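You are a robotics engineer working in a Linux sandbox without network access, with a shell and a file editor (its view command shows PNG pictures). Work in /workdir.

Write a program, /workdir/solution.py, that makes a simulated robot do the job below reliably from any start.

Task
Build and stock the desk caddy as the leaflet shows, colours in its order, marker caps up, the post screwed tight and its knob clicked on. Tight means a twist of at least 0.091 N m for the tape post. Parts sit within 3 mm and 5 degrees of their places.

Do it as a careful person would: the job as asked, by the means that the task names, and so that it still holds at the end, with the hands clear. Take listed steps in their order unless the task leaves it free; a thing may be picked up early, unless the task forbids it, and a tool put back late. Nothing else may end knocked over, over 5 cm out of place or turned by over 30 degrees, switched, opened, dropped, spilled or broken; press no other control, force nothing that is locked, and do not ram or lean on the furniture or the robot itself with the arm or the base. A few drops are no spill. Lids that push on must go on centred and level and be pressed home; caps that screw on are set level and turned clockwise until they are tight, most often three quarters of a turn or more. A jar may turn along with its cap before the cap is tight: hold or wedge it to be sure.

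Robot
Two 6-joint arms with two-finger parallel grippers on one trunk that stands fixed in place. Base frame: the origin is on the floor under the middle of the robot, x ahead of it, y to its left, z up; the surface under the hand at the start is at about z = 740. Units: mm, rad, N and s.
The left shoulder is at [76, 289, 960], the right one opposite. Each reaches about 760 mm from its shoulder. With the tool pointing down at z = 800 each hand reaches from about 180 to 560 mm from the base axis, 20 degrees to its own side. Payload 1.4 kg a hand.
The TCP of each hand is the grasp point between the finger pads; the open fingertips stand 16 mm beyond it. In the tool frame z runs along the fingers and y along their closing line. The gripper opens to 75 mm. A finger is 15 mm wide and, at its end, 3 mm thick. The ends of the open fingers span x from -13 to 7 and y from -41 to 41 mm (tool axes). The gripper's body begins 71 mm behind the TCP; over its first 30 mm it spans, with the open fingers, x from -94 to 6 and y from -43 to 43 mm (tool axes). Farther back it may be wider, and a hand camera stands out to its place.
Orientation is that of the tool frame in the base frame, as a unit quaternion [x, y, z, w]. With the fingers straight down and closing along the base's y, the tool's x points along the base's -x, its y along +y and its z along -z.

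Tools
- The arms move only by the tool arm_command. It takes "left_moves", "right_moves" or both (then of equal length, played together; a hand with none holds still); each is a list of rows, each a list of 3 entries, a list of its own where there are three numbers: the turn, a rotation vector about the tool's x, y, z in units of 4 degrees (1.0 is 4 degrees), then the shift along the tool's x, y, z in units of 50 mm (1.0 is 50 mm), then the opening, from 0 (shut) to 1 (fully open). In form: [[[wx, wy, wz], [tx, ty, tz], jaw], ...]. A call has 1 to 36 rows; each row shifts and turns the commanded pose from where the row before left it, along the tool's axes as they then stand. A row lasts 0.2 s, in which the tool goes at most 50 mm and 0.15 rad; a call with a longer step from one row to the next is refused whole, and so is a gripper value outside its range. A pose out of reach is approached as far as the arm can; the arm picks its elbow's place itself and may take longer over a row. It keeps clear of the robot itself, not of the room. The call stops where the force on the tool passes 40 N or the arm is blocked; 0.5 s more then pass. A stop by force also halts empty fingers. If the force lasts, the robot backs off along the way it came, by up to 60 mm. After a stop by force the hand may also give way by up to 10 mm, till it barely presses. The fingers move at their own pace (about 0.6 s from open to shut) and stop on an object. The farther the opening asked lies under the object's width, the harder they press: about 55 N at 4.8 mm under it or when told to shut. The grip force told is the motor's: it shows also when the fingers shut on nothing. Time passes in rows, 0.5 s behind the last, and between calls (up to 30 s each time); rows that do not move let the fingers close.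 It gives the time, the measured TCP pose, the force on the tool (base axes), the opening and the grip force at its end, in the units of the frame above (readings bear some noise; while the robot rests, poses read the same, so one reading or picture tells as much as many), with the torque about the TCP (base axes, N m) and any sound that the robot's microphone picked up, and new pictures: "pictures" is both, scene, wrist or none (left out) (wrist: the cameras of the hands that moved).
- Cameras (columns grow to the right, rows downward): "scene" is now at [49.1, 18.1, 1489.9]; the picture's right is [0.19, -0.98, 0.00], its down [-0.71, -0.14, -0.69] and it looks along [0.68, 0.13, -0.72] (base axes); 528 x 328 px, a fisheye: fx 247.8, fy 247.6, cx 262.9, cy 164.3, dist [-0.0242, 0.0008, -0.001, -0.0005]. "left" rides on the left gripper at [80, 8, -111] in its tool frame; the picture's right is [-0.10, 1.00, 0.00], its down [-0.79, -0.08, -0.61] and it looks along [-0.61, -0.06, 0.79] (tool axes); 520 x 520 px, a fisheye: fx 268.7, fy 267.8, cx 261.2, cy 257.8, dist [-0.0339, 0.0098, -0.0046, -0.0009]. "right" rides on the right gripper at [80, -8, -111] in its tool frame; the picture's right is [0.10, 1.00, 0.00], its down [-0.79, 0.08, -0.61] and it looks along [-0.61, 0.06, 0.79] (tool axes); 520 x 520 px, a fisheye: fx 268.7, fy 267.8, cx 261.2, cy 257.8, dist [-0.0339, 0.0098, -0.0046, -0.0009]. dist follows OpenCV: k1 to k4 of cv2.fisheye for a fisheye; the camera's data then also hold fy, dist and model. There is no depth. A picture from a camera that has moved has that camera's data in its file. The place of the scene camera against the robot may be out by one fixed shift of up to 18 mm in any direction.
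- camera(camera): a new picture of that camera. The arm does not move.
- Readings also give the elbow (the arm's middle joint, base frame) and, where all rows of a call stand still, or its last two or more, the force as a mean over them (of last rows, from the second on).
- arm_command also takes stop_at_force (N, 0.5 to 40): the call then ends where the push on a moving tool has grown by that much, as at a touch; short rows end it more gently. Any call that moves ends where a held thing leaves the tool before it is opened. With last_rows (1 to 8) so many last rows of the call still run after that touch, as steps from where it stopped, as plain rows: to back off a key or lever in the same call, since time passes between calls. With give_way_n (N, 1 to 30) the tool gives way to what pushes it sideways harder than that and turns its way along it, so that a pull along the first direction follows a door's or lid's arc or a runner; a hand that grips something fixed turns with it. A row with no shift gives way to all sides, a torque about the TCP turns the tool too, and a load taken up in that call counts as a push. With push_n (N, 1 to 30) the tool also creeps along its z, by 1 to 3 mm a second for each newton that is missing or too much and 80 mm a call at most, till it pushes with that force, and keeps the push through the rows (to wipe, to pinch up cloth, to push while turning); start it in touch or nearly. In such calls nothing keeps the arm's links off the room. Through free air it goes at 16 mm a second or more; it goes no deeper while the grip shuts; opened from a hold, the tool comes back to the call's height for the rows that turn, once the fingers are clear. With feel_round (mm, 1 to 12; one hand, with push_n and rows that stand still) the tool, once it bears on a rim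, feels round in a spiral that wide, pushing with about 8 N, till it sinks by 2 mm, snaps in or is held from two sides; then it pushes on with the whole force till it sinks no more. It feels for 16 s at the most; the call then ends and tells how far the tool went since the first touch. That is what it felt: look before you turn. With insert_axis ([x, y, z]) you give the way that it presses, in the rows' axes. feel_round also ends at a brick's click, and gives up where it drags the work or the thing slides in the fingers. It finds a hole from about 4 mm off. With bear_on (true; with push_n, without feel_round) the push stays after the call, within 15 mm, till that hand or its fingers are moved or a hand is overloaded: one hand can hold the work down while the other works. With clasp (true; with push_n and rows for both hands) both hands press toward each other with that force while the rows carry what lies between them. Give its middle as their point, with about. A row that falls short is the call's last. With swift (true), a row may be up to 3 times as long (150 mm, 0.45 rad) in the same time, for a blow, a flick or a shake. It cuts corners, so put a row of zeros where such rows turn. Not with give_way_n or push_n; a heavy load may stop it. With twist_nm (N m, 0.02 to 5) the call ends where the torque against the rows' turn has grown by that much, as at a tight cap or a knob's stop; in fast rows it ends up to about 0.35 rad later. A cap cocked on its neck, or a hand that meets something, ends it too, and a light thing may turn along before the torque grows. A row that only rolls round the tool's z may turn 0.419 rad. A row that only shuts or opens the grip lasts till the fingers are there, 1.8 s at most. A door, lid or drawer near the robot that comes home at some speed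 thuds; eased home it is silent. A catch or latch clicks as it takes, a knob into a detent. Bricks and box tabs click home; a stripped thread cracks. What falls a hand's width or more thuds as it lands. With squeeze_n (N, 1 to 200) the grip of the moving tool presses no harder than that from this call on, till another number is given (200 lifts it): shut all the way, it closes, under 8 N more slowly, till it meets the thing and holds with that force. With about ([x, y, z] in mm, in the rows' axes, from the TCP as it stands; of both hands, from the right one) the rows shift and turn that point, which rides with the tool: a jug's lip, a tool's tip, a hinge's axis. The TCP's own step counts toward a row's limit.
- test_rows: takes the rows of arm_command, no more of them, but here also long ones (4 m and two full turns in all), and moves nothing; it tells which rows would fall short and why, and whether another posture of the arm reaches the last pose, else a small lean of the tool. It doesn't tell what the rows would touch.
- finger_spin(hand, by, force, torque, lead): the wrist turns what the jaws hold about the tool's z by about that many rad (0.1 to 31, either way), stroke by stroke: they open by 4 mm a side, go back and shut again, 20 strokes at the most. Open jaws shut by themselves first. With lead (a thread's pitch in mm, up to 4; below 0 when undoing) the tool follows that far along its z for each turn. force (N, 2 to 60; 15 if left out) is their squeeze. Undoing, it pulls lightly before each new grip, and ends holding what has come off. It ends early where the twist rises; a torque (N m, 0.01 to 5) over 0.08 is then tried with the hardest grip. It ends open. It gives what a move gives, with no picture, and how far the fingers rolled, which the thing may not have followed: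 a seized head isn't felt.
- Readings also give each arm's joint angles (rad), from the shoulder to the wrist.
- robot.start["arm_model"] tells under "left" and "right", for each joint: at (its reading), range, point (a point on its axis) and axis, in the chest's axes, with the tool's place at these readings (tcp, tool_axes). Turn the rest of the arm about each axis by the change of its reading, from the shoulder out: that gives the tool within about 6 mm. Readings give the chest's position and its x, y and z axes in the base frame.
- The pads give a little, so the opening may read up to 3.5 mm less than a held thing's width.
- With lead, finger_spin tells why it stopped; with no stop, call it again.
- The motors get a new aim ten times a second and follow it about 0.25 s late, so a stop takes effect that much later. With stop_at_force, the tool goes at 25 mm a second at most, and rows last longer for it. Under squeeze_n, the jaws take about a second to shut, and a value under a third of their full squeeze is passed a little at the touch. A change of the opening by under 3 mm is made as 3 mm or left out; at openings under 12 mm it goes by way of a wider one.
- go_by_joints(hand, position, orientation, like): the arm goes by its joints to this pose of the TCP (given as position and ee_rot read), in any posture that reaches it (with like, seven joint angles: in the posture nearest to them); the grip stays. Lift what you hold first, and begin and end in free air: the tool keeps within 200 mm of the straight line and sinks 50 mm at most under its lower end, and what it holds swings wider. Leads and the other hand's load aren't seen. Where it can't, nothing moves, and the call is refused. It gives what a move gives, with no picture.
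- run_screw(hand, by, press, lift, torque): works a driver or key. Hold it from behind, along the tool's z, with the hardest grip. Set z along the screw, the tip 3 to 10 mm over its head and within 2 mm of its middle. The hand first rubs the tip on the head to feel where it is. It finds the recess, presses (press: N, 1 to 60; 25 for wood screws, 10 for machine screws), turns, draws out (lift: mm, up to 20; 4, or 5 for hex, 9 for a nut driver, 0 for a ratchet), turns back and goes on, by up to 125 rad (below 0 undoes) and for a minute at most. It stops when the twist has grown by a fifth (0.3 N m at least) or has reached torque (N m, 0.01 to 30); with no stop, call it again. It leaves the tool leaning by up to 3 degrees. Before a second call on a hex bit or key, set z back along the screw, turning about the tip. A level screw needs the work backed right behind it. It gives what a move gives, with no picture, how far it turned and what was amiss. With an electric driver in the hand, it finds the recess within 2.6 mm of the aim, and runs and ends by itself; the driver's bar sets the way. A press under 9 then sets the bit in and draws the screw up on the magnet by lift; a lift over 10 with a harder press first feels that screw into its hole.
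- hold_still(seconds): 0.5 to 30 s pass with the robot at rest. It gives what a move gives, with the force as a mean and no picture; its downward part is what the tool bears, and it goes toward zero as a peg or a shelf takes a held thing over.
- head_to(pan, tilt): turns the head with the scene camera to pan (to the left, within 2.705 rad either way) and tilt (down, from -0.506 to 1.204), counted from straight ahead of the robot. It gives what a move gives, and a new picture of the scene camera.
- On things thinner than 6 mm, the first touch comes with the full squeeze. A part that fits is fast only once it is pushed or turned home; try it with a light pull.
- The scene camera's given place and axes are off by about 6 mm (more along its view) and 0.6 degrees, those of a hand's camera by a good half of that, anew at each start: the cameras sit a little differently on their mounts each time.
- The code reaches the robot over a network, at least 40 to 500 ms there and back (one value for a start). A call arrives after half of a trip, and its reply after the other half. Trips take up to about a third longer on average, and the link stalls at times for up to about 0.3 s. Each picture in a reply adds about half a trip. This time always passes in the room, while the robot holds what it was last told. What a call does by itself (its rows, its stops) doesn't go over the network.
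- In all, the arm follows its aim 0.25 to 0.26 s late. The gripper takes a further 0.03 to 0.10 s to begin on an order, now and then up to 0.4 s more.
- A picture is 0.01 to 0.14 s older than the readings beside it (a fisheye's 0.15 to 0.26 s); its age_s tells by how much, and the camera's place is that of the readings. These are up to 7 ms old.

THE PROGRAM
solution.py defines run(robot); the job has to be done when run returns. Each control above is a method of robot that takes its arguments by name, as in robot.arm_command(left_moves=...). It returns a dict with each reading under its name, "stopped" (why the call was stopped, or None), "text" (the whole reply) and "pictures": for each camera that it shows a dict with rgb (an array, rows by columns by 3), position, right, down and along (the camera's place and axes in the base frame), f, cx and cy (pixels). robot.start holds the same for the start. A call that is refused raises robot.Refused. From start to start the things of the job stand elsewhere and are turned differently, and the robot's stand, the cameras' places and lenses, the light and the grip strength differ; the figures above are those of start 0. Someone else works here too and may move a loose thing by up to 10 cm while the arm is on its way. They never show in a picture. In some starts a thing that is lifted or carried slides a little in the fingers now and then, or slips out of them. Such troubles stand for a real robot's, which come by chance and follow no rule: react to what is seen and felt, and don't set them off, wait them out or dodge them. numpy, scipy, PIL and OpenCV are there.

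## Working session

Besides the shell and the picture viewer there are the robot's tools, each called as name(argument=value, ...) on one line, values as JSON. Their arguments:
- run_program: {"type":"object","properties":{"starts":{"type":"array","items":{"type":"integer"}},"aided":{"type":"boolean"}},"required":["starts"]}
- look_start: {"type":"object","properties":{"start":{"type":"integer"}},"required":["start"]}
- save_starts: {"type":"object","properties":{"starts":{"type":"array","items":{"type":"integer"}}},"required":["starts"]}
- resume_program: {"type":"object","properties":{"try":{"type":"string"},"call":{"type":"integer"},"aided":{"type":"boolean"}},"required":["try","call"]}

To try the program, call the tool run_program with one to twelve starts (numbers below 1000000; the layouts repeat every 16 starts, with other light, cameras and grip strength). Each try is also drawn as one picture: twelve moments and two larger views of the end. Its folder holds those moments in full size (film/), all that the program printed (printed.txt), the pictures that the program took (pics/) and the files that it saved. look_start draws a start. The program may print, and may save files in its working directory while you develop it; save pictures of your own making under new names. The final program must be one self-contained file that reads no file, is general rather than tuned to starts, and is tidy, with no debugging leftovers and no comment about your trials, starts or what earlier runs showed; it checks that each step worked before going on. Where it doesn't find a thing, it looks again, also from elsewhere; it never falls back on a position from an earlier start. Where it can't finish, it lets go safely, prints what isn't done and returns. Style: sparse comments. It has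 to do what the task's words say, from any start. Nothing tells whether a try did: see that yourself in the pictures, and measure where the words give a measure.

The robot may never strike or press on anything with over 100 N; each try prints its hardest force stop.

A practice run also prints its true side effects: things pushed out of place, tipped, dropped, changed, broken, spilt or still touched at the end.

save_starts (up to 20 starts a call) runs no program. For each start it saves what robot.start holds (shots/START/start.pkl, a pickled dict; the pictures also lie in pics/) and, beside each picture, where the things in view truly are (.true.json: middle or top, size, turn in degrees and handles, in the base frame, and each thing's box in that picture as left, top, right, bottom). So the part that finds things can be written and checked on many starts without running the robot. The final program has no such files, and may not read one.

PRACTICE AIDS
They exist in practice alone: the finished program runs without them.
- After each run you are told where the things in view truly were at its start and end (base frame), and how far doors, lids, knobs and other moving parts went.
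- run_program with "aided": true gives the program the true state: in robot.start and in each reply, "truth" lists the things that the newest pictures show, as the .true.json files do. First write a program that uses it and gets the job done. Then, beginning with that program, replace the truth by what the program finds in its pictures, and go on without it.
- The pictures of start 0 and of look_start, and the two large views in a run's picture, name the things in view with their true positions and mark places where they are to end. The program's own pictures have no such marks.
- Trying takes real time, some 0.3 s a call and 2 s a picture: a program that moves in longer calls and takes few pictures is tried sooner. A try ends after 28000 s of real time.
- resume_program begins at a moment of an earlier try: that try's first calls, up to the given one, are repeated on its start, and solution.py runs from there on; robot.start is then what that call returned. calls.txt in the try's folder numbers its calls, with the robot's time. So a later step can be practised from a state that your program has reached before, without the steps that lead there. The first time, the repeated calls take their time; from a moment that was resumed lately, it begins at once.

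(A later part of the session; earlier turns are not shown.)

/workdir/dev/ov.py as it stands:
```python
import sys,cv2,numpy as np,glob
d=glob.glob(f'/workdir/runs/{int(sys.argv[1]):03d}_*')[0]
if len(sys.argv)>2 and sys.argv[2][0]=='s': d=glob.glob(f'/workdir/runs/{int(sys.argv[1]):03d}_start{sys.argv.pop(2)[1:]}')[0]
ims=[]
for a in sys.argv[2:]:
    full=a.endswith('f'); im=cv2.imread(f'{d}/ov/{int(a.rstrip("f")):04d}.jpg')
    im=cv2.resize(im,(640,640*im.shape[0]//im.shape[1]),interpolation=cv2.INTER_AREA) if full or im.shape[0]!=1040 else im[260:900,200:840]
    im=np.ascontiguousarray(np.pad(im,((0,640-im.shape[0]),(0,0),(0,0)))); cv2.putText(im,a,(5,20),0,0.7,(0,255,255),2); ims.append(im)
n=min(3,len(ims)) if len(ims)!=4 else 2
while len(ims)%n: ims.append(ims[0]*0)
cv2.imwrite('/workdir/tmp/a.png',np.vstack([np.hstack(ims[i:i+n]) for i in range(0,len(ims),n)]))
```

View /workdir/runs/035_start8/film.png

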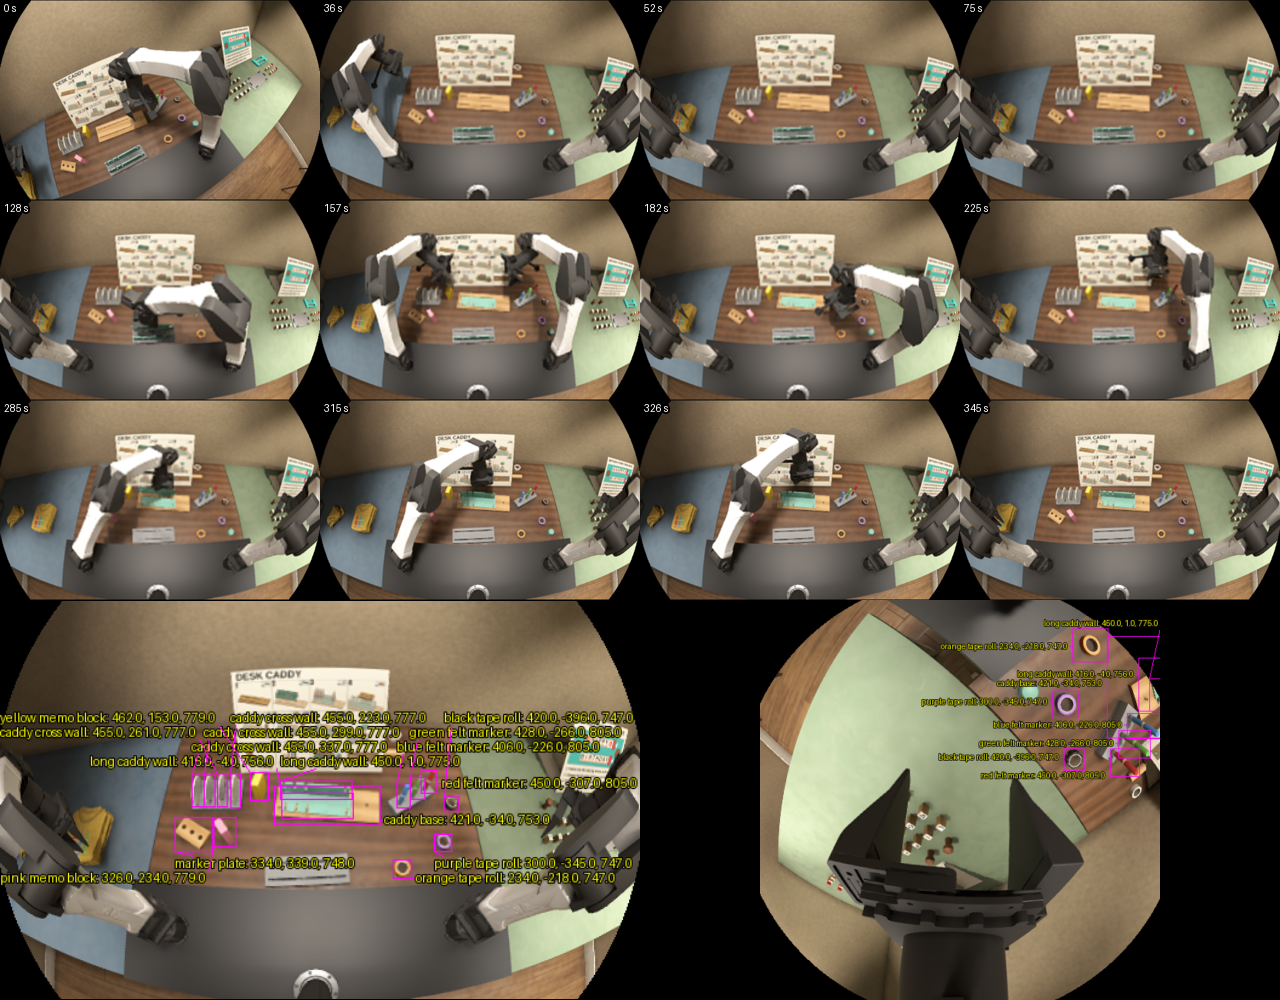

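```bash
cd /workdir; awk -F'[][]' '$2>=168 && $2<=232' runs/035_start11/log.txt | grep -v -E "settle|width " | cut -c1-150; cd dev; python ov.py 35 s11 186 219 219f $(ls ../runs/035_start11/ov/02[01]*.jpg | tail -3 | head -1 | sed 's/.*\/0//;s/.jpg//')f
```

```text
[168]   sight cross wall <e0.71 c0.73 s0.62 n124>
[170]   sight cross wall <e0.70 c0.50 s0.60 n116>
[171]   at grasp (1.3 0.5 0.6 0.1 -0.0 -0.1)
[177]   sight base <e0.90 c0.32 s0.28 n207>
[177]   approach <e0.76 c0.50 s0.67 n89> (3.1 0.1 12.5 -0.6 -0.0 -0.5) grip (-1.2 -0.1 0.8 -0.2 0.2 0.1)
[179]   sight base <e0.86 c0.35 s0.34 n254>
[179]   approach <e0.79 c0.50 s0.67 n100> (0.4 -1.1 1.5 -0.3 0.0 -0.3) grip (-1.2 -0.1 0.8 -0.2 0.1 0.1)
[180]   ready (0.3 -0.7 -1.4 -0.1 -0.1 0.2)
[181]   entry 50.80 (0.4 -0.4 43.7) (0.4 -0.6 1.1)
[183]   entry 25.60 (1.1 0.8 19.8) (-2.3 3.4 0.5)
[185]   down (1.6 0.8 -0.9 0.2 -0.1 -0.1) force (-1.3 0.5 4.0)
[186]   seen (1.3 3.1 -0.4 -0.6 -0.1 -1.2) force (-0.5 0.8 3.9)
[186] TROUBLE the cross wall does not sit right
[191]   sight base <e0.96 c0.40 s0.23 n169>
[191]   approach <e0.70 c0.50 s0.64 n87> (-0.4 0.6 17.2 -1.4 -0.2 1.6) grip (-3.9 -0.2 2.5 -0.3 2.6 0.1)
[193]   sight base <e0.81 c0.45 s0.33 n248>
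[193]   approach <e0.71 c0.50 s0.67 n108> (-1.6 -0.7 -2.0 -1.6 0.3 0.1) grip (-3.4 -0.2 3.4 -0.3 4.1 0.1)
[194]   ready (-0.3 -1.7 -4.1 -0.7 0.3 0.0)
[195]   entry 50.80 (0.8 -0.1 43.5) (-5.2 5.3 2.5)
[197]   entry 25.60 (-0.0 0.3 18.9) (-1.4 1.6 1.0)
[199]   down (0.5 1.2 2.2 0.3 -0.2 0.2) force (-2.3 1.2 4.4)
[200]   seen (0.9 0.6 2.2 0.7 -0.2 0.2) force (-2.1 1.5 3.8)
[204]   sight cross wall <e0.79 c0.50 s0.58 n92>
[204]   released (0.3 -0.1 0.6 0.1 0.2 0.4)
[204] === checkpoint 6
[205] plan plate left 0.35 lean 45.00 (-4.9 0.0 17.4) None
[208]   sight plate <e0.93 c0.50 s1.00 n213>
[210]   sight plate <e0.87 c0.20 s1.00 n213>
[211]   at grasp (1.3 0.4 0.1 0.1 0.2 -0.1)
[217]   sight base <e0.92 c0.50 s0.04 n26>
[217]   approach <e0.75 c0.50 s0.86 n184> (0.5 0.7 13.7 -0.0 0.5 0.3) grip (1.1 0.0 -0.8 0.3 0.5 -0.3)
[219]   sight base None
[219] TROUBLE the base is not where it was
[224] SHORT (39.0 11.2 170.3 -155.0 -77.1 16.3)
[224] TROUBLE the right hand was stopped on its way
[229] sync refused it found no way there; nothing moved
[230] SHORT (-43.6 14.9 -7.3 2.8 76.7 -18.7)
[230] TROUBLE the right hand was stopped on its way
```

View /workdir/tmp/a.png

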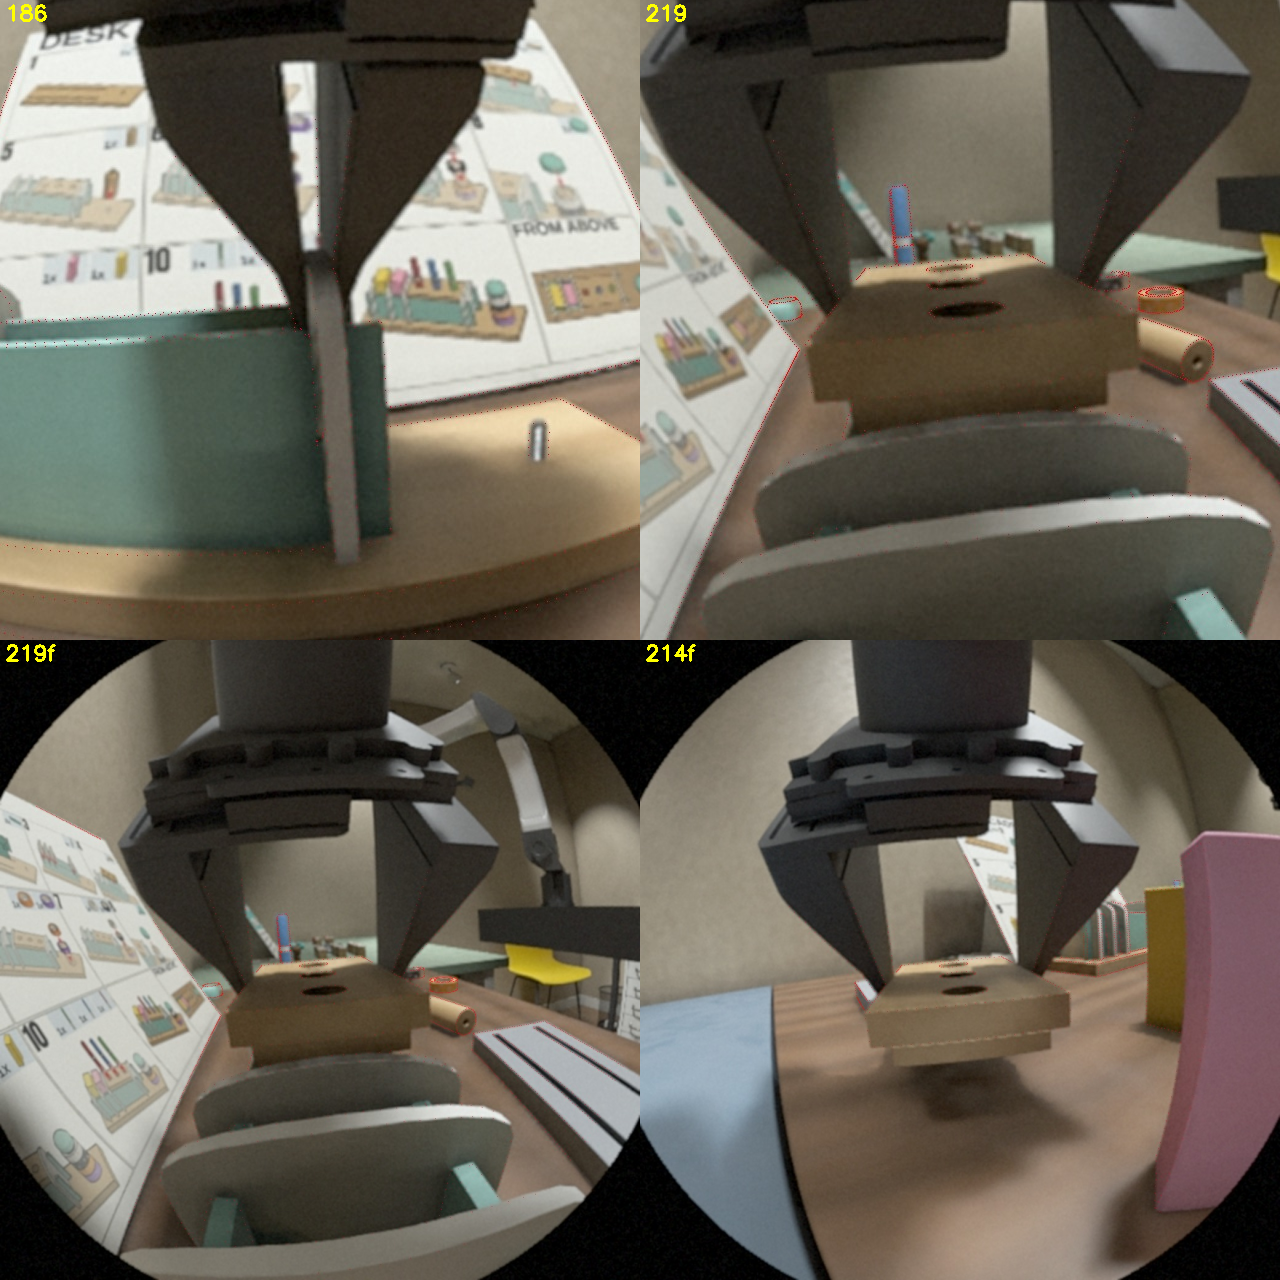

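```bash
cd /workdir; f(){ awk -F'[][]' -v a=$2 -v b=$3 '$2>=a && $2<=b' runs/035_start$1/log.txt | grep -v -E "settle|^\S+ +width " | cut -c1-140; echo; }; f 10 262 330; f 10 688 693; f 10 868 890; f 13 194 262 | grep -v -E "sight base|ready"
```

```text
[262]   at grasp (1.6 0.9 0.5 0.0 0.2 -0.2)
[265]   held <e0.86 c0.24 s0.61 n92> width 25.80 (-1.3 -0.2 -0.6 -0.0 0.2 -0.2)
[268]   approach <e0.74 c0.35 s0.58 n90> (-1.0 0.5 12.6 1.0 0.3 0.6) grip (-1.5 0.2 -0.1 -0.0 1.0 -0.7)
[270]   approach <e0.62 c0.36 s0.58 n89> (-1.5 -1.2 -1.5 -0.3 0.3 -0.1) grip (-1.6 0.3 -0.1 -0.0 0.7 -0.8)
[271]   ready (0.2 0.0 1.7 0.1 -0.1 0.3)
[272]   down (-0.0 -0.9 -0.2 -0.2 -0.0 -0.0) force (1.1 -0.1 7.5)
[276]   sight post <e0.76 c0.51 s0.84 n122>
[276]   released (1.5 -5.4 0.3 -0.0 0.0 -0.0)
[276] plan post right 1.61 lean 60.00 (-6.1 0.0 55.5) None
[279]   sight post <e0.85 c0.90 s0.98 n114>
[281]   sight post <e0.81 c0.88 s0.98 n115>
[283]   at grasp (0.3 0.1 -0.2 0.1 0.1 -0.0)
[286]   held <e0.73 c0.83 s0.79 n93> width 25.80 (0.0 -0.0 0.2 0.0 1.0 -0.0)
[290]   sight base <e0.77 c0.71 s0.31 n228>
[290]   approach <e0.82 c0.01 s0.88 n100> (1.4 -0.1 11.6 0.6 0.9 0.5) grip (-0.7 0.1 1.4 -0.2 1.5 0.3)
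[292]   sight base <e0.76 c0.67 s0.33 n242>
[292]   approach <e0.89 c0.05 s0.79 n93> (-1.1 1.0 -3.4 0.5 0.3 0.3) grip (-0.7 0.1 1.5 -0.2 1.5 0.3)
[293]   ready (0.3 0.5 -1.4 0.3 -0.2 0.0)
[294]   entry 10.00 (0.6 -0.9 6.9) (-2.6 -6.4 1.4)
[295] TROUBLE the post is held up
[300]   sight base <e0.75 c0.45 s0.16 n115>
[300]   approach <e0.90 c0.01 s0.51 n59> (-3.3 5.9 12.0 1.0 1.6 0.3) grip (0.2 0.1 0.4 -0.2 2.7 0.3)
[302]   sight base <e0.77 c0.48 s0.18 n130>
[302]   approach <e0.89 c0.50 s0.47 n55> (-1.2 2.4 -2.3 0.4 0.7 0.4) grip (0.3 0.2 0.3 -0.4 2.7 0.2)
[303]   ready (-1.2 0.9 -1.0 0.1 0.1 -0.2)
[304]   entry 10.00 (0.7 0.1 6.5) (-1.4 -0.4 3.3)
[305] TROUBLE the post is held up
[310]   sight base <e0.73 c0.53 s0.15 n113>
[310]   approach <e0.93 c0.00 s0.39 n46> (-3.6 2.9 11.9 0.5 1.0 0.1) grip (0.3 0.1 0.2 -0.3 3.4 0.1)
[312]   sight base <e0.78 c0.51 s0.17 n129>
[312]   approach <e0.92 c0.50 s0.48 n55> (-1.6 2.5 -2.5 0.4 0.3 0.1) grip (0.3 0.1 0.2 -0.3 3.2 0.1)
[313]   ready (-1.3 1.1 -1.3 0.2 0.3 -0.1)
[314]   entry 10.00 (0.4 0.3 2.3) (0.2 0.5 0.3)
[315]   down (0.3 -0.3 -1.4 -0.1 -0.2 -0.2) force (0.4 -0.6 1.6)
[316]   seek load 5 None (-0.0 -0.0 0.0 0.0 -0.0 -0.0)
[316]   seek load 12 None (-0.0 -0.0 0.0 0.0 -0.0 -0.0)
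[316]   seen (2.3 -1.2 -2.2 0.3 -0.2 -0.5) force (-2.4 -3.7 3.2)
[320]   sight post <e0.98 c0.50 s0.39 n45>
[320]   released (0.4 -0.0 -2.7 0.4 1.2 0.0)
[320] arc left lean 0.00 22
[325]   sight base <e0.87 c0.72 s0.46 n340>

[693]   sight yellow memo <e0.36 c0.47 s1.00 n126 NO>
[693] TROUBLE the yellow memo is not where it was

[868]   sight base <e0.97 c0.57 s0.32 n198>
[868]   approach <e0.77 c0.50 s0.58 n98> (-0.8 5.7 10.9 -0.1 0.7 0.6) grip (1.2 -0.0 -1.6 0.4 0.2 0.1)
[870]   sight base <e0.99 c0.69 s0.31 n194>
[870]   approach <e0.82 c0.50 s0.60 n102> (1.2 0.9 -1.3 0.4 -0.2 0.3) grip (1.9 -0.1 -2.4 0.3 -0.1 0.1)
[871]   ready (0.6 0.1 -0.2 0.1 -0.2 -0.1)
[872]   entry 60.50 (1.9 -0.3 55.2) (3.5 6.0 0.8)
[875]   down (1.1 -1.7 3.4 -0.4 -0.3 0.3) force (2.0 4.2 5.3)
[876]   seen (0.5 -1.6 6.3 -0.1 -0.0 0.4) force (1.4 4.6 4.0)
[876] TROUBLE the blue marker does not sit right
[881]   sight base <e0.98 c0.58 s0.32 n197>
[881]   approach <e0.85 c0.50 s0.61 n102> (-1.3 0.5 11.9 0.8 0.0 -0.3) grip (3.7 -0.3 -4.7 0.0 -1.1 -0.1)
[883]   sight base <e1.00 c0.72 s0.31 n193>
[883]   approach <e0.86 c0.50 s0.64 n107> (0.1 -0.9 -0.3 0.1 -0.1 -0.2) grip (4.1 -0.3 -5.1 -0.0 -1.3 -0.1)
[884]   ready (-0.6 0.3 -2.4 0.1 -0.0 0.3)
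[885]   entry 60.50 (1.0 0.5 55.4) (3.0 5.1 0.8)
[888] TROUBLE the blue marker is held up

[194]   sight plate <e0.91 c0.43 s1.00 n213>
[196]   sight plate <e0.85 c0.19 s1.00 n213>
[199]   at grasp (0.7 0.1 -0.5 -0.2 0.1 0.0)
[202]   held <e0.84 c0.50 s0.86 n184> width 54.60 (-1.3 0.1 0.7 0.2 0.1 0.2)
[205]   approach <e0.72 c0.50 s0.85 n182> (-1.2 -1.8 12.4 0.3 0.2 -0.1) grip (-1.4 0.1 0.6 0.0 0.3 0.3)
[207]   approach <e0.75 c0.50 s0.86 n184> (-0.0 -0.1 -3.0 0.0 0.2 -0.0) grip (-1.4 0.1 0.7 0.0 0.3 0.3)
[209]   entry 21.30 (1.0 1.6 21.3) (-5.4 2.3 2.3)
[210]   entry 21.30 (1.0 1.2 20.9) (-5.3 1.8 2.3)
[211]   entry 21.30 (0.1 -0.3 20.7) (-5.5 2.9 2.4)
[212]   entry 21.30 (0.5 -0.5 21.1) (-8.5 4.3 0.9)
[213]   entry 21.30 (-0.9 1.4 20.6) (-11.3 4.6 0.8)
[214]   entry 21.30 (-0.3 0.9 20.4) (-6.9 1.9 0.6)
[214] TROUBLE the plate does not go in
[219]   approach <e0.70 c0.50 s0.86 n183> (-1.5 -2.6 12.3 -0.7 1.4 0.2) grip (-1.7 0.2 0.7 0.1 1.4 0.2)
[221]   approach <e0.72 c0.50 s0.86 n184> (-0.6 -1.3 -2.0 0.0 0.6 -0.3) grip (-1.7 0.2 0.7 0.1 1.4 0.3)
[223]   entry 21.30 (1.1 1.7 21.5) (-5.4 3.0 2.9)
[224]   entry 21.30 (1.8 1.0 21.2) (-5.0 1.8 1.8)
[225]   entry 21.30 (1.1 0.3 21.0) (-5.3 1.6 2.8)
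[226]   entry 21.30 (-0.4 0.1 20.4) (-9.6 3.4 1.0)
[227]   entry 21.30 (-0.4 1.5 20.7) (0.0 -0.5 2.2)
[228]   entry 21.30 (-0.7 0.5 20.2) (-7.2 2.3 1.3)
[228] TROUBLE the plate does not go in
[233]   approach <e0.75 c0.50 s0.86 n183> (-3.2 0.3 16.0 -0.1 1.5 0.5) grip (-1.2 0.0 -0.3 -0.0 2.6 0.0)
[235]   approach <e0.77 c0.50 s0.86 n184> (0.2 -0.9 -1.2 -0.2 0.3 0.0) grip (-1.2 0.0 -0.3 -0.0 2.6 0.0)
[237]   entry 21.30 (-0.2 -0.1 13.5) (-6.7 3.6 -0.6)
[238]   entry 13.00 (0.6 0.3 6.6) (-4.0 2.0 0.3)
[239]   entry 6.30 (2.2 3.3 6.6) (-0.9 1.0 2.0)
[240]   entry 6.30 (1.2 1.0 5.7) (-3.1 2.1 2.8)
[241]   entry 6.30 (0.2 -0.6 5.9) (-2.2 2.5 2.7)
[242]   entry 6.30 (0.3 0.8 5.7) (-6.0 1.9 2.1)
[243]   entry 6.30 (-0.9 0.3 5.9) (-4.3 2.7 1.7)
[244]   entry 6.30 (-0.5 0.3 5.8) (-4.1 1.4 2.1)
[244] TROUBLE the plate does not go in
[246] plan plate left 0.49 lean 42.61 (-5.1 -0.0 16.8) (510.0 440.0 740.0)
[249]   approach <e0.77 c0.50 s0.85 n182> (-2.1 1.3 12.2 0.1 0.5 0.0) grip (-0.5 0.0 -1.1 0.3 2.6 -0.0)
[251]   approach <e0.83 c0.50 s0.86 n184> (-2.5 0.5 -2.7 0.1 0.6 0.3) grip (-0.5 0.0 -1.1 0.2 2.7 -0.0)
[253]   down (-0.5 0.4 0.5 0.1 0.0 0.0) force (-4.5 -1.6 2.9)
[257]   sight plate <e0.89 c0.52 s1.00 n213>
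[257]   released (0.1 0.4 0.0 -0.0 0.1 -0.0)
[257] plan plate left 1.42 lean 40.00 (-4.5 0.0 17.9) None
[260]   sight plate <e0.88 c0.55 s1.00 n213>
[262]   sight plate <e0.84 c0.33 s1.00 n213>
```

```bash
cd /workdir; for s in 5 9 10 13; do echo == $s; grep -E "arc|twists|  post " runs/035_start$s/log.txt | grep -E "arc|post" | awk 'NR<=2 || NR%4==0' | cut -c1-120 | head -14; grep -E "twists|  post " runs/035_start$s/log.txt | tail -6 | cut -c1-200; done
```

```text
== 5
[257] arc right lean 20.00 22
[275]   post (107.8 0.4 17.2) base (494.1 35.2 740.0) dragged 0.08
[303]   post (107.8 0.4 16.9) base (494.3 35.1 740.1) dragged -0.03
[360]   post (108.1 0.4 16.5) base (494.8 35.0 740.1) dragged -0.04
[413]   post (108.1 0.4 16.1) base (527.3 38.6 740.1) dragged 15.93
[398]   twists (7.0 10.0 9.0 12.0 9.0 5.0) aside (-0.5 1.0 0.0) force (-5.6 -2.9 4.9)
[402]   post (108.1 0.4 16.1) base (496.9 35.1 740.1) dragged -0.14
[409]   twists (14.0 29.0 63.0) aside (-0.3 2.4 0.0) force (4.5 1.5 2.8)
[413]   post (108.1 0.4 16.1) base (527.3 38.6 740.1) dragged 15.93
[418]   twists (50.0) aside (0.8 1.7 0.0) force (7.1 1.4 4.0)
[422]   post (108.0 0.7 15.6) base (527.9 36.9 740.1) dragged -0.23
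== 9
[241] arc left lean 30.00 22
[261]   post (107.0 -1.3 13.7) base (501.6 128.9 739.1) dragged 0.13
[289]   post (106.7 -1.6 13.2) base (501.7 128.1 739.1) dragged -0.07
[391]   post (106.5 -1.5 12.0) base (504.1 125.2 739.2) dragged -0.24
[500]   post (106.4 -1.5 11.1) base (509.0 121.6 739.2) dragged 0.47
[478]   twists (10.0 11.0 6.0 10.0 10.0 8.0 7.0 9.0 6.0 5.0 8.0 15.0 10.0 8.0 8.0 6.0 11.0 3.0 5.0 4.0 5.0) aside (1.4 3.0 0.0) force (-4.9 4.7 15.3)
[482]   post (106.4 -1.5 11.1) base (507.0 121.9 739.2) dragged -0.24
[496]   twists (11.0 12.0 12.0 14.0 22.0 22.0 25.0 63.0) aside (0.3 3.4 0.0) force (-1.6 -0.8 13.4)
[500]   post (106.4 -1.5 11.1) base (509.0 121.6 739.2) dragged 0.47
[505]   twists (61.0) aside (-2.0 1.0 0.0) force (1.3 -4.4 14.3)
[509]   post (106.4 -1.5 11.0) base (509.0 121.1 739.2) dragged -0.03
== 10
[320] arc left lean 0.00 22
[339]   post (106.3 -0.1 13.2) base (448.5 49.3 739.4) dragged 0.03
[367]   post (106.3 -0.0 13.2) base (448.3 49.2 739.4) dragged 0.03
[438]   post (106.3 0.0 12.7) base (447.7 50.3 739.4) dragged -0.06
[542]   post (106.2 0.2 12.2) base (445.9 50.8 739.4) dragged 0.05
[522]   twists (7.0 8.0 4.0 9.0 5.0 5.0 8.0 5.0 6.0 7.0 5.0 6.0 4.0 6.0 3.0 8.0 6.0 5.0 6.0 7.0 6.0) aside (-0.1 0.1 0.0) force (4.5 -1.7 13.4)
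[526]   post (106.2 0.1 12.2) base (446.1 50.6 739.4) dragged -0.06
[538]   twists (8.0 11.0 13.0 18.0 19.0 23.0 50.0) aside (-1.0 0.2 0.0) force (4.7 -2.0 11.2)
[542]   post (106.2 0.2 12.2) base (445.9 50.8 739.4) dragged 0.05
[547]   twists (55.0) aside (-1.2 -0.2 0.0) force (-3.5 1.8 12.1)
[551]   post (106.2 0.2 12.0) base (445.8 50.8 739.4) dragged 0.12
== 13
[330] arc right lean 0.00 22
[347]   post (106.6 0.2 14.8) base (479.9 -23.5 739.4) dragged 0.00
[377]   post (106.5 0.2 14.5) base (479.7 -24.0 739.4) dragged 0.06
[434]   post (106.4 0.4 13.5) base (478.7 -25.1 739.3) dragged 0.04
[487]   post (106.4 0.4 12.6) base (486.1 -25.7 739.3) dragged 3.61
[473]   twists (11.0 9.0 12.0 6.0 7.0 8.0) aside (-2.4 0.1 0.0) force (7.9 2.8 1.7)
[477]   post (106.5 0.4 13.0) base (478.9 -25.8 739.3) dragged 0.01
[483]   twists (16.0 37.0) aside (-0.4 -0.0 0.0) force (-5.4 -2.0 3.8)
[487]   post (106.4 0.4 12.6) base (486.1 -25.7 739.3) dragged 3.61
[493]   twists (29.0 49.0) aside (-0.7 -0.6 0.0) force (-3.5 -1.0 14.9)
[497]   post (106.3 0.4 12.5) base (486.1 -25.7 739.3) dragged 0.03
```

```bash
cd /workdir/dev/src; sed -n '128,271p' a_geom.py; sed -n '1,120p' d_picture.py
```

```text
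    def __init__(self, points):
        hull = ConvexHull(points)
        self.points = np.asarray(points, float)[hull.vertices]
        self.facets = hull.points[hull.simplices]
        planes = np.unique(hull.equations.round(4), axis=0)
        self.normals, self.offsets = planes[:, :3], planes[:, 3]
        self.centre = (self.points.min(0) + self.points.max(0)) / 2
        self.radius = norm(self.points - self.centre).max()

    def distance(self, P):
        """A lower bound of the distance of points, negative inside."""
        return (P @ self.normals.T + self.offsets).max(-1)

    def hides(self, eye, P, grow):
        a = self.normals @ eye + self.offsets - grow
        d = (P - eye) @ self.normals.T
        t = -a / np.where(np.abs(d) < 1e-9, 1e-9, d)
        enter = np.where(d < 0, t, 0).max(-1)
        leave = np.where(d >= 0, t, 1).min(-1)
        return enter < np.minimum(leave, 1)

    def skin(self, step):
        """Points all over the surface, about a step apart."""
        P = [self.points]
        for facet in self.facets:
            n = int(norm(facet - np.roll(facet, 1, 0)).max() / step * 2) + 1
            w = np.argwhere(np.add.outer(range(n + 1), range(n + 1)) <= n) / n
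            P.append(facet[0] + w @ (facet[1:] - facet[0]))
        P = np.concatenate(P)
        first = np.unique(np.round(P / step), axis=0, return_index=True)[1]
        return P[np.union1d(first, np.arange(len(self.points)))]

    @cached_property
    def coat(self):
        return self.skin(9.0)


class Shape:
    """A part as its sharp edges, its curved faces, spots of its colour and the convex bodies that fill it."""

    def __init__(self):
        self.edges, self.creases = np.zeros((2, 0, 4, 3))
        self.curved = np.zeros((0, 4))
        self.spots = np.zeros((0, 2, 3))
        self.solids = []

    def line(self, a, b, n1, n2, step=2.5):
        a, b = np.asarray(a, float), np.asarray(b, float)
        n = max(1, int(norm(b - a) / step))
        rows = np.tile(np.array([a, unit(b - a), n1, n2], float), (n, 1, 1))
        rows[:, 0] += np.outer((np.arange(n) + 0.5) / n, b - a)
        self.edges = np.concatenate([self.edges, rows])
        return self

    def prism(self, outline, lo, hi, axes=(X, Y, Z), hole=False):
        """Edges of a counter-clockwise outline in the first two axes, drawn out along the third."""
        u, v, w = axes
        P = np.array([a * u + b * v for a, b in outline])
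        out = [np.cross(unit(b - a), np.cross(u, v)) for a, b in zip(P, np.roll(P, -1, 0))]
        for i, (a, b) in enumerate(zip(P, np.roll(P, -1, 0))):
            self.line(a + hi * w, b + hi * w, w, -out[i] if hole else out[i])
            if not hole:
                self.line(a + lo * w, b + lo * w, -w, out[i])
                if out[i] @ out[i - 1] < 0.8:
                    self.line(a + lo * w, a + hi * w, out[i], out[i - 1])
        return self

    def fill(self, points):
        self.solids.append(Solid(points))
        return self

    def box(self, lo, hi):
        return self.prism(rectangle(lo, hi), lo[2], hi[2]).fill(corners(lo, hi))

    def circle(self, radius, z, up, x=0.0, hole=False):
        out = spokes(max(12, int(3 * radius)))
        rows = np.stack([radius * out + (x, 0, z), np.cross(Z, out), 0 * out + up * Z, -out if hole else out], 1)
        self.edges = np.concatenate([self.edges, rows])
        return self

    def lathe(self, profile, x=0.0):
        """A convex round body from its rising profile of radius and height."""
        profile = np.array(profile, float)
        slopes = np.divide(*np.diff(profile, axis=0).T)
        for a, b, slope in zip(profile, profile[1:], slopes):
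            n = max(1, int(norm(b - a) / 2.2))
            self.curved = np.r_[self.curved, [(x, *(a + t * (b - a)), slope) for t in (np.arange(n) + 0.5) / n]]
        for (r, z), below, above in zip(profile[1:], slopes, slopes[1:]):
            out = spokes(int(3 * r))
            self.creases = np.r_[self.creases, np.stack([r * out + (x, 0, z), np.cross(Z, out), out - below * Z, out - above * Z], 1)]
        return self.fill(np.concatenate([r * spokes(16) + (x, 0, z) for r, z in profile]))

    def cylinder(self, radius, lo, hi):
        return self.lathe([(radius, lo), (radius, hi)]).circle(radius, lo, -1).circle(radius, hi, 1)

    def paint(self, P, normals):
        self.spots = np.concatenate([self.spots, np.stack([P, 0 * P + normals], 1)])
        return self

    def silhouette(self, eye):
        """Points and directions where the round faces turn away from an eye."""
        facing = np.einsum("nkj,nj->nk", self.creases[:, 2:], eye - self.creases[:, 0])
        x, r, z, slope = self.curved.T
        cosine = (r + slope * (eye[2] - z)) / np.hypot(eye[0] - x, eye[1])
        rows = [self.creases[facing.prod(1) < 0, :2]]
        for side in (-1, 1):
            angle = np.arctan2(eye[1], eye[0] - x) + side * np.arccos(np.clip(cosine, -1, 1))
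            out = np.c_[np.cos(angle), np.sin(angle), 0 * x]
            rows.append(np.stack([r[:, None] * out + np.c_[x, 0 * x, z], unit(slope[:, None] * out + Z)], 1)[np.abs(cosine) < 1])
        return np.concatenate(rows)

    def contour(self, eye):
        """Points and directions of the outlines that face an eye."""
        facing = np.einsum("nkj,nj->nk", self.edges[:, 2:], unit(eye - self.edges[:, 0]))
        return np.r_[self.edges[facing.max(1) > 0.03, :2], self.silhouette(eye)].swapaxes(0, 1)

    def upper_edges(self, up):
        """Short stretches of the outlines that show from all sides above."""
        sharp = self.edges[(self.edges[:, 2:] @ up).max(1) > 0.6, :2]
        return np.cumsum(sharp if len(sharp) > 20 or len(self.curved) < 6 else np.r_[sharp, self.silhouette(1e4 * up + X)], 1)

    def facing_spots(self, eye):
        return self.spots[(unit(eye - self.spots[:, 0]) * self.spots[:, 1]).sum(1) > 0.25, 0]

    @cached_property
    def points(self):
        return np.concatenate([solid.points for solid in self.solids])

    @cached_property
    def skin(self):
        return np.concatenate([solid.skin(6.0) for solid in self.solids])

    @cached_property
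    def centre(self):
        return (self.points.min(0) + self.points.max(0)) / 2

    @cached_property
    def radius(self):
        return norm(self.points - self.centre).max()

    @cached_property
    def step(self):
        return np.clip(self.radius / 16, 3.5, 10)
# ---------------------------------------------------------------- pictures

# Each colour from its palest to its deepest tint, as log(red / green) and log(blue / green), and its log brightness.
COLOURS = {
    "table": ((0.12, -0.10), (0.30, -0.32), (4.2, 5.1)), "wood": ((0.04, -0.22), (0.22, -0.44), (5.1, 5.6)),
    "grey": ((-0.05, 0.04), (0.02, -0.04), (4.4, 5.5)), "cream": ((0.0, 0.0), (0.06, -0.12), (4.5, 5.6)),
    "white": ((-0.03, 0.02), (0.04, -0.07), (5.15, 5.6)), "black": ((0.0, 0.0), (0.12, -0.12), (2.0, 4.2)),
    "teal": ((-0.16, -0.04), (-0.55, -0.12), (3.8, 5.6)), "blue": ((-0.18, 0.14), (-0.6, 0.5), (3.8, 5.5)),
    "green": ((-0.18, -0.38), (-0.45, -0.9), (3.8, 5.5)), "red": ((0.55, -0.1), (1.25, -0.1), (4.0, 5.5)),
    "purple": ((0.1, 0.14), (0.33, 0.5), (4.0, 5.6)), "orange": ((0.17, -0.38), (0.7, -1.15), (4.3, 5.6)),
    "yellow": ((0.02, -0.5), (0.25, -1.5), (4.2, 5.6)), "pink": ((0.2, 0.12), (0.6, 0.03), (4.3, 5.6)),
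}


@cache
def colour_chances(colour):
    """How likely each entry of a table of all pixel values is to show a colour, or one of several."""
    if isinstance(colour, tuple):
        return np.max([colour_chances(c) for c in colour], 0)
    levels = np.log(((np.arange(40) + 0.5) / 2.5) ** 2 + 8)
    r, g, b = (a.ravel() for a in np.meshgrid(levels, levels, levels, indexing="ij"))
    tint, light = np.c_[r - g, b - g], np.max([r, g, b], 0)

    def chance(pale, deep, lights):
        way = np.subtract(deep, pale)
        nearest = pale + np.clip((tint - pale) @ way / (way @ way), 0, 1)[:, None] * way
        off = norm(tint - nearest) / (0.04 + 0.07 * norm(nearest))
        return np.exp(-0.5 * (off ** 2 + ((light - np.clip(light, *lights)) / 0.16) ** 2))
    own = chance(*COLOURS[colour])
    return (own / (own + 0.05 + chance(*COLOURS["table"]))).astype(np.float32)


class Picture:
    """One fisheye picture; its camera is a body whose pose is being estimated."""

    def __init__(self, data, camera):
        self.camera, self.rgb = camera, np.asarray(data["rgb"])
        self.focus = np.array([data["f"], data.get("fy", data["f"])])
        self.middle = np.array([data["cx"], data["cy"]])
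        self.distortion = np.array(data.get("dist", np.zeros(4)), float)
        self.smooth = cv2.GaussianBlur(self.rgb.astype(np.float32), (0, 0), 0.6)
        self.size, self.arms = np.array(self.rgb.shape[1::-1]), []
        self.aim()

    def aim(self, pose=None):
        self.pose = self.camera.pose() if pose is None else pose
        self.eye = self.pose[:3, 3]

    def stretch(self, angle):
        t = np.minimum(angle * angle, 1.7)
        k = self.distortion
        return 1 + t * (k[0] + t * (k[1] + t * (k[2] + t * k[3])))

    def project(self, P):
        Q = (P - self.eye) @ self.pose[:3, :3]
        r = np.maximum(np.hypot(Q[..., 0], Q[..., 1]), 1e-9)
        angle = np.arctan2(r, Q[..., 2])
        return Q[..., :2] * (angle * self.stretch(angle) / r)[..., None] * self.focus + self.middle

    def rays(self, uv):
        m = (uv - self.middle) / self.focus
        angle = norm(m)
        for _ in range(6):
            angle = norm(m) / self.stretch(angle)
        return np.concatenate([unit(m) * np.sin(angle)[..., None], np.cos(angle)[..., None]], -1) @ self.pose[:3, :3].T

    def flow(self, P):
        """Pixels of points, and how they shift with a small motion of the points about the origin."""
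        uv = self.project(P)
        G = np.stack([self.project(P + 0.01 * e) - uv for e in (X, Y, Z)], -1) / 0.01
        return uv, np.concatenate([G, np.cross(P[:, None], G)], -1)

    def covers(self, uv):
        return np.all((uv > 4) & (uv < self.size - 5), -1) & (norm(uv - self.middle) < 262)

    def index(self, uv):
        u, v = np.moveaxis(np.clip(uv + 0.5, 0, self.size - 1).astype(np.int32), -1, 0)
        return v, u

    @cached_property
    def ridges(self):
        """For eight directions, how well each pixel looks like an edge across that direction."""
        image = cv2.GaussianBlur(np.log(self.smooth + 20), (0, 0), 0.9)
        gx, gy = cv2.Sobel(image, -1, 1, 0, scale=1 / 8), cv2.Sobel(image, -1, 0, 1, scale=1 / 8)
        xx, xy, yy = (cv2.transform(a * b, np.ones((1, 3))) for a, b in ((gx, gx), (gx, gy), (gy, gy)))
        strength = [np.minimum(np.sqrt(np.abs(c * c * xx + 2 * c * s * xy + s * s * yy)) / 0.14, 1)
                    for c, s, _ in spokes(16)[:8].astype(np.float32)]
        return np.array([cv2.GaussianBlur(strength[i] - strength[i - 4], (0, 0), 0.9) for i in range(8)])

    @cached_property
    def palette(self):
        """Each pixel's place in the table of all pixel values."""
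        r, g, b = np.moveaxis(np.minimum(np.sqrt(self.smooth) * 2.5, 39).astype(np.int32), -1, 0)
        return (r * 40 + g) * 40 + b

    def likeness(self, colour, uv):
        return colour_chances(colour)[self.palette[self.index(uv)]]

    def colour_at(self, uv):
        return self.smooth[self.index(uv)]

    def ridge_at(self, uv, normals):
        sector = np.round(np.arctan2(normals[..., 1], normals[..., 0]) * 8 / np.pi).astype(int) % 8
        return self.ridges[(sector,) + self.index(uv)]

    def edges_near(self, uv, normals, reach):
        """For each point the offset of the best edge along its normal, and a weight."""
        steps = np.arange(-np.ceil(reach.max()) - 1, np.ceil(reach.max()) + 1.01, 0.5)
        across = 0
        for aside in (-1, 0, 1):
            at = (uv[:, None] + steps[:, None] * normals[:, None] + aside * (normals[:, None, ::-1] * (1, -1))).astype(np.float32)
            across = across + cv2.remap(self.smooth, at[..., 0], at[..., 1], cv2.INTER_LINEAR, borderMode=cv2.BORDER_REPLICATE) / 3
        slope = norm(across[:, 2:] - across[:, :-2])
        contrast = slope[:, 1:-1] / (across[:, 2:-2].mean(-1) + 25)
        peak = (slope[:, 1:-1] >= slope[:, :-2]) & (slope[:, 1:-1] > slope[:, 2:]) & (np.abs(steps[2:-2]) <= reach[:, None])
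        merit = peak * np.minimum(contrast, 0.25) * np.exp(-0.5 * (steps[2:-2] / (0.6 * reach[:, None])) ** 2)
        i, j = np.arange(len(uv)), merit.argmax(1)
        a, b, c = slope[i, j], slope[i, j + 1], slope[i, j + 2]
        weight = np.clip((contrast[i, j] - 0.03) / 0.1, 0, 1) * peak[i, j]
        return (steps[j + 2] + 0.25 * (a - c) / np.minimum(a - 2 * b + c, -1e-6)) * (weight > 0), weight
```

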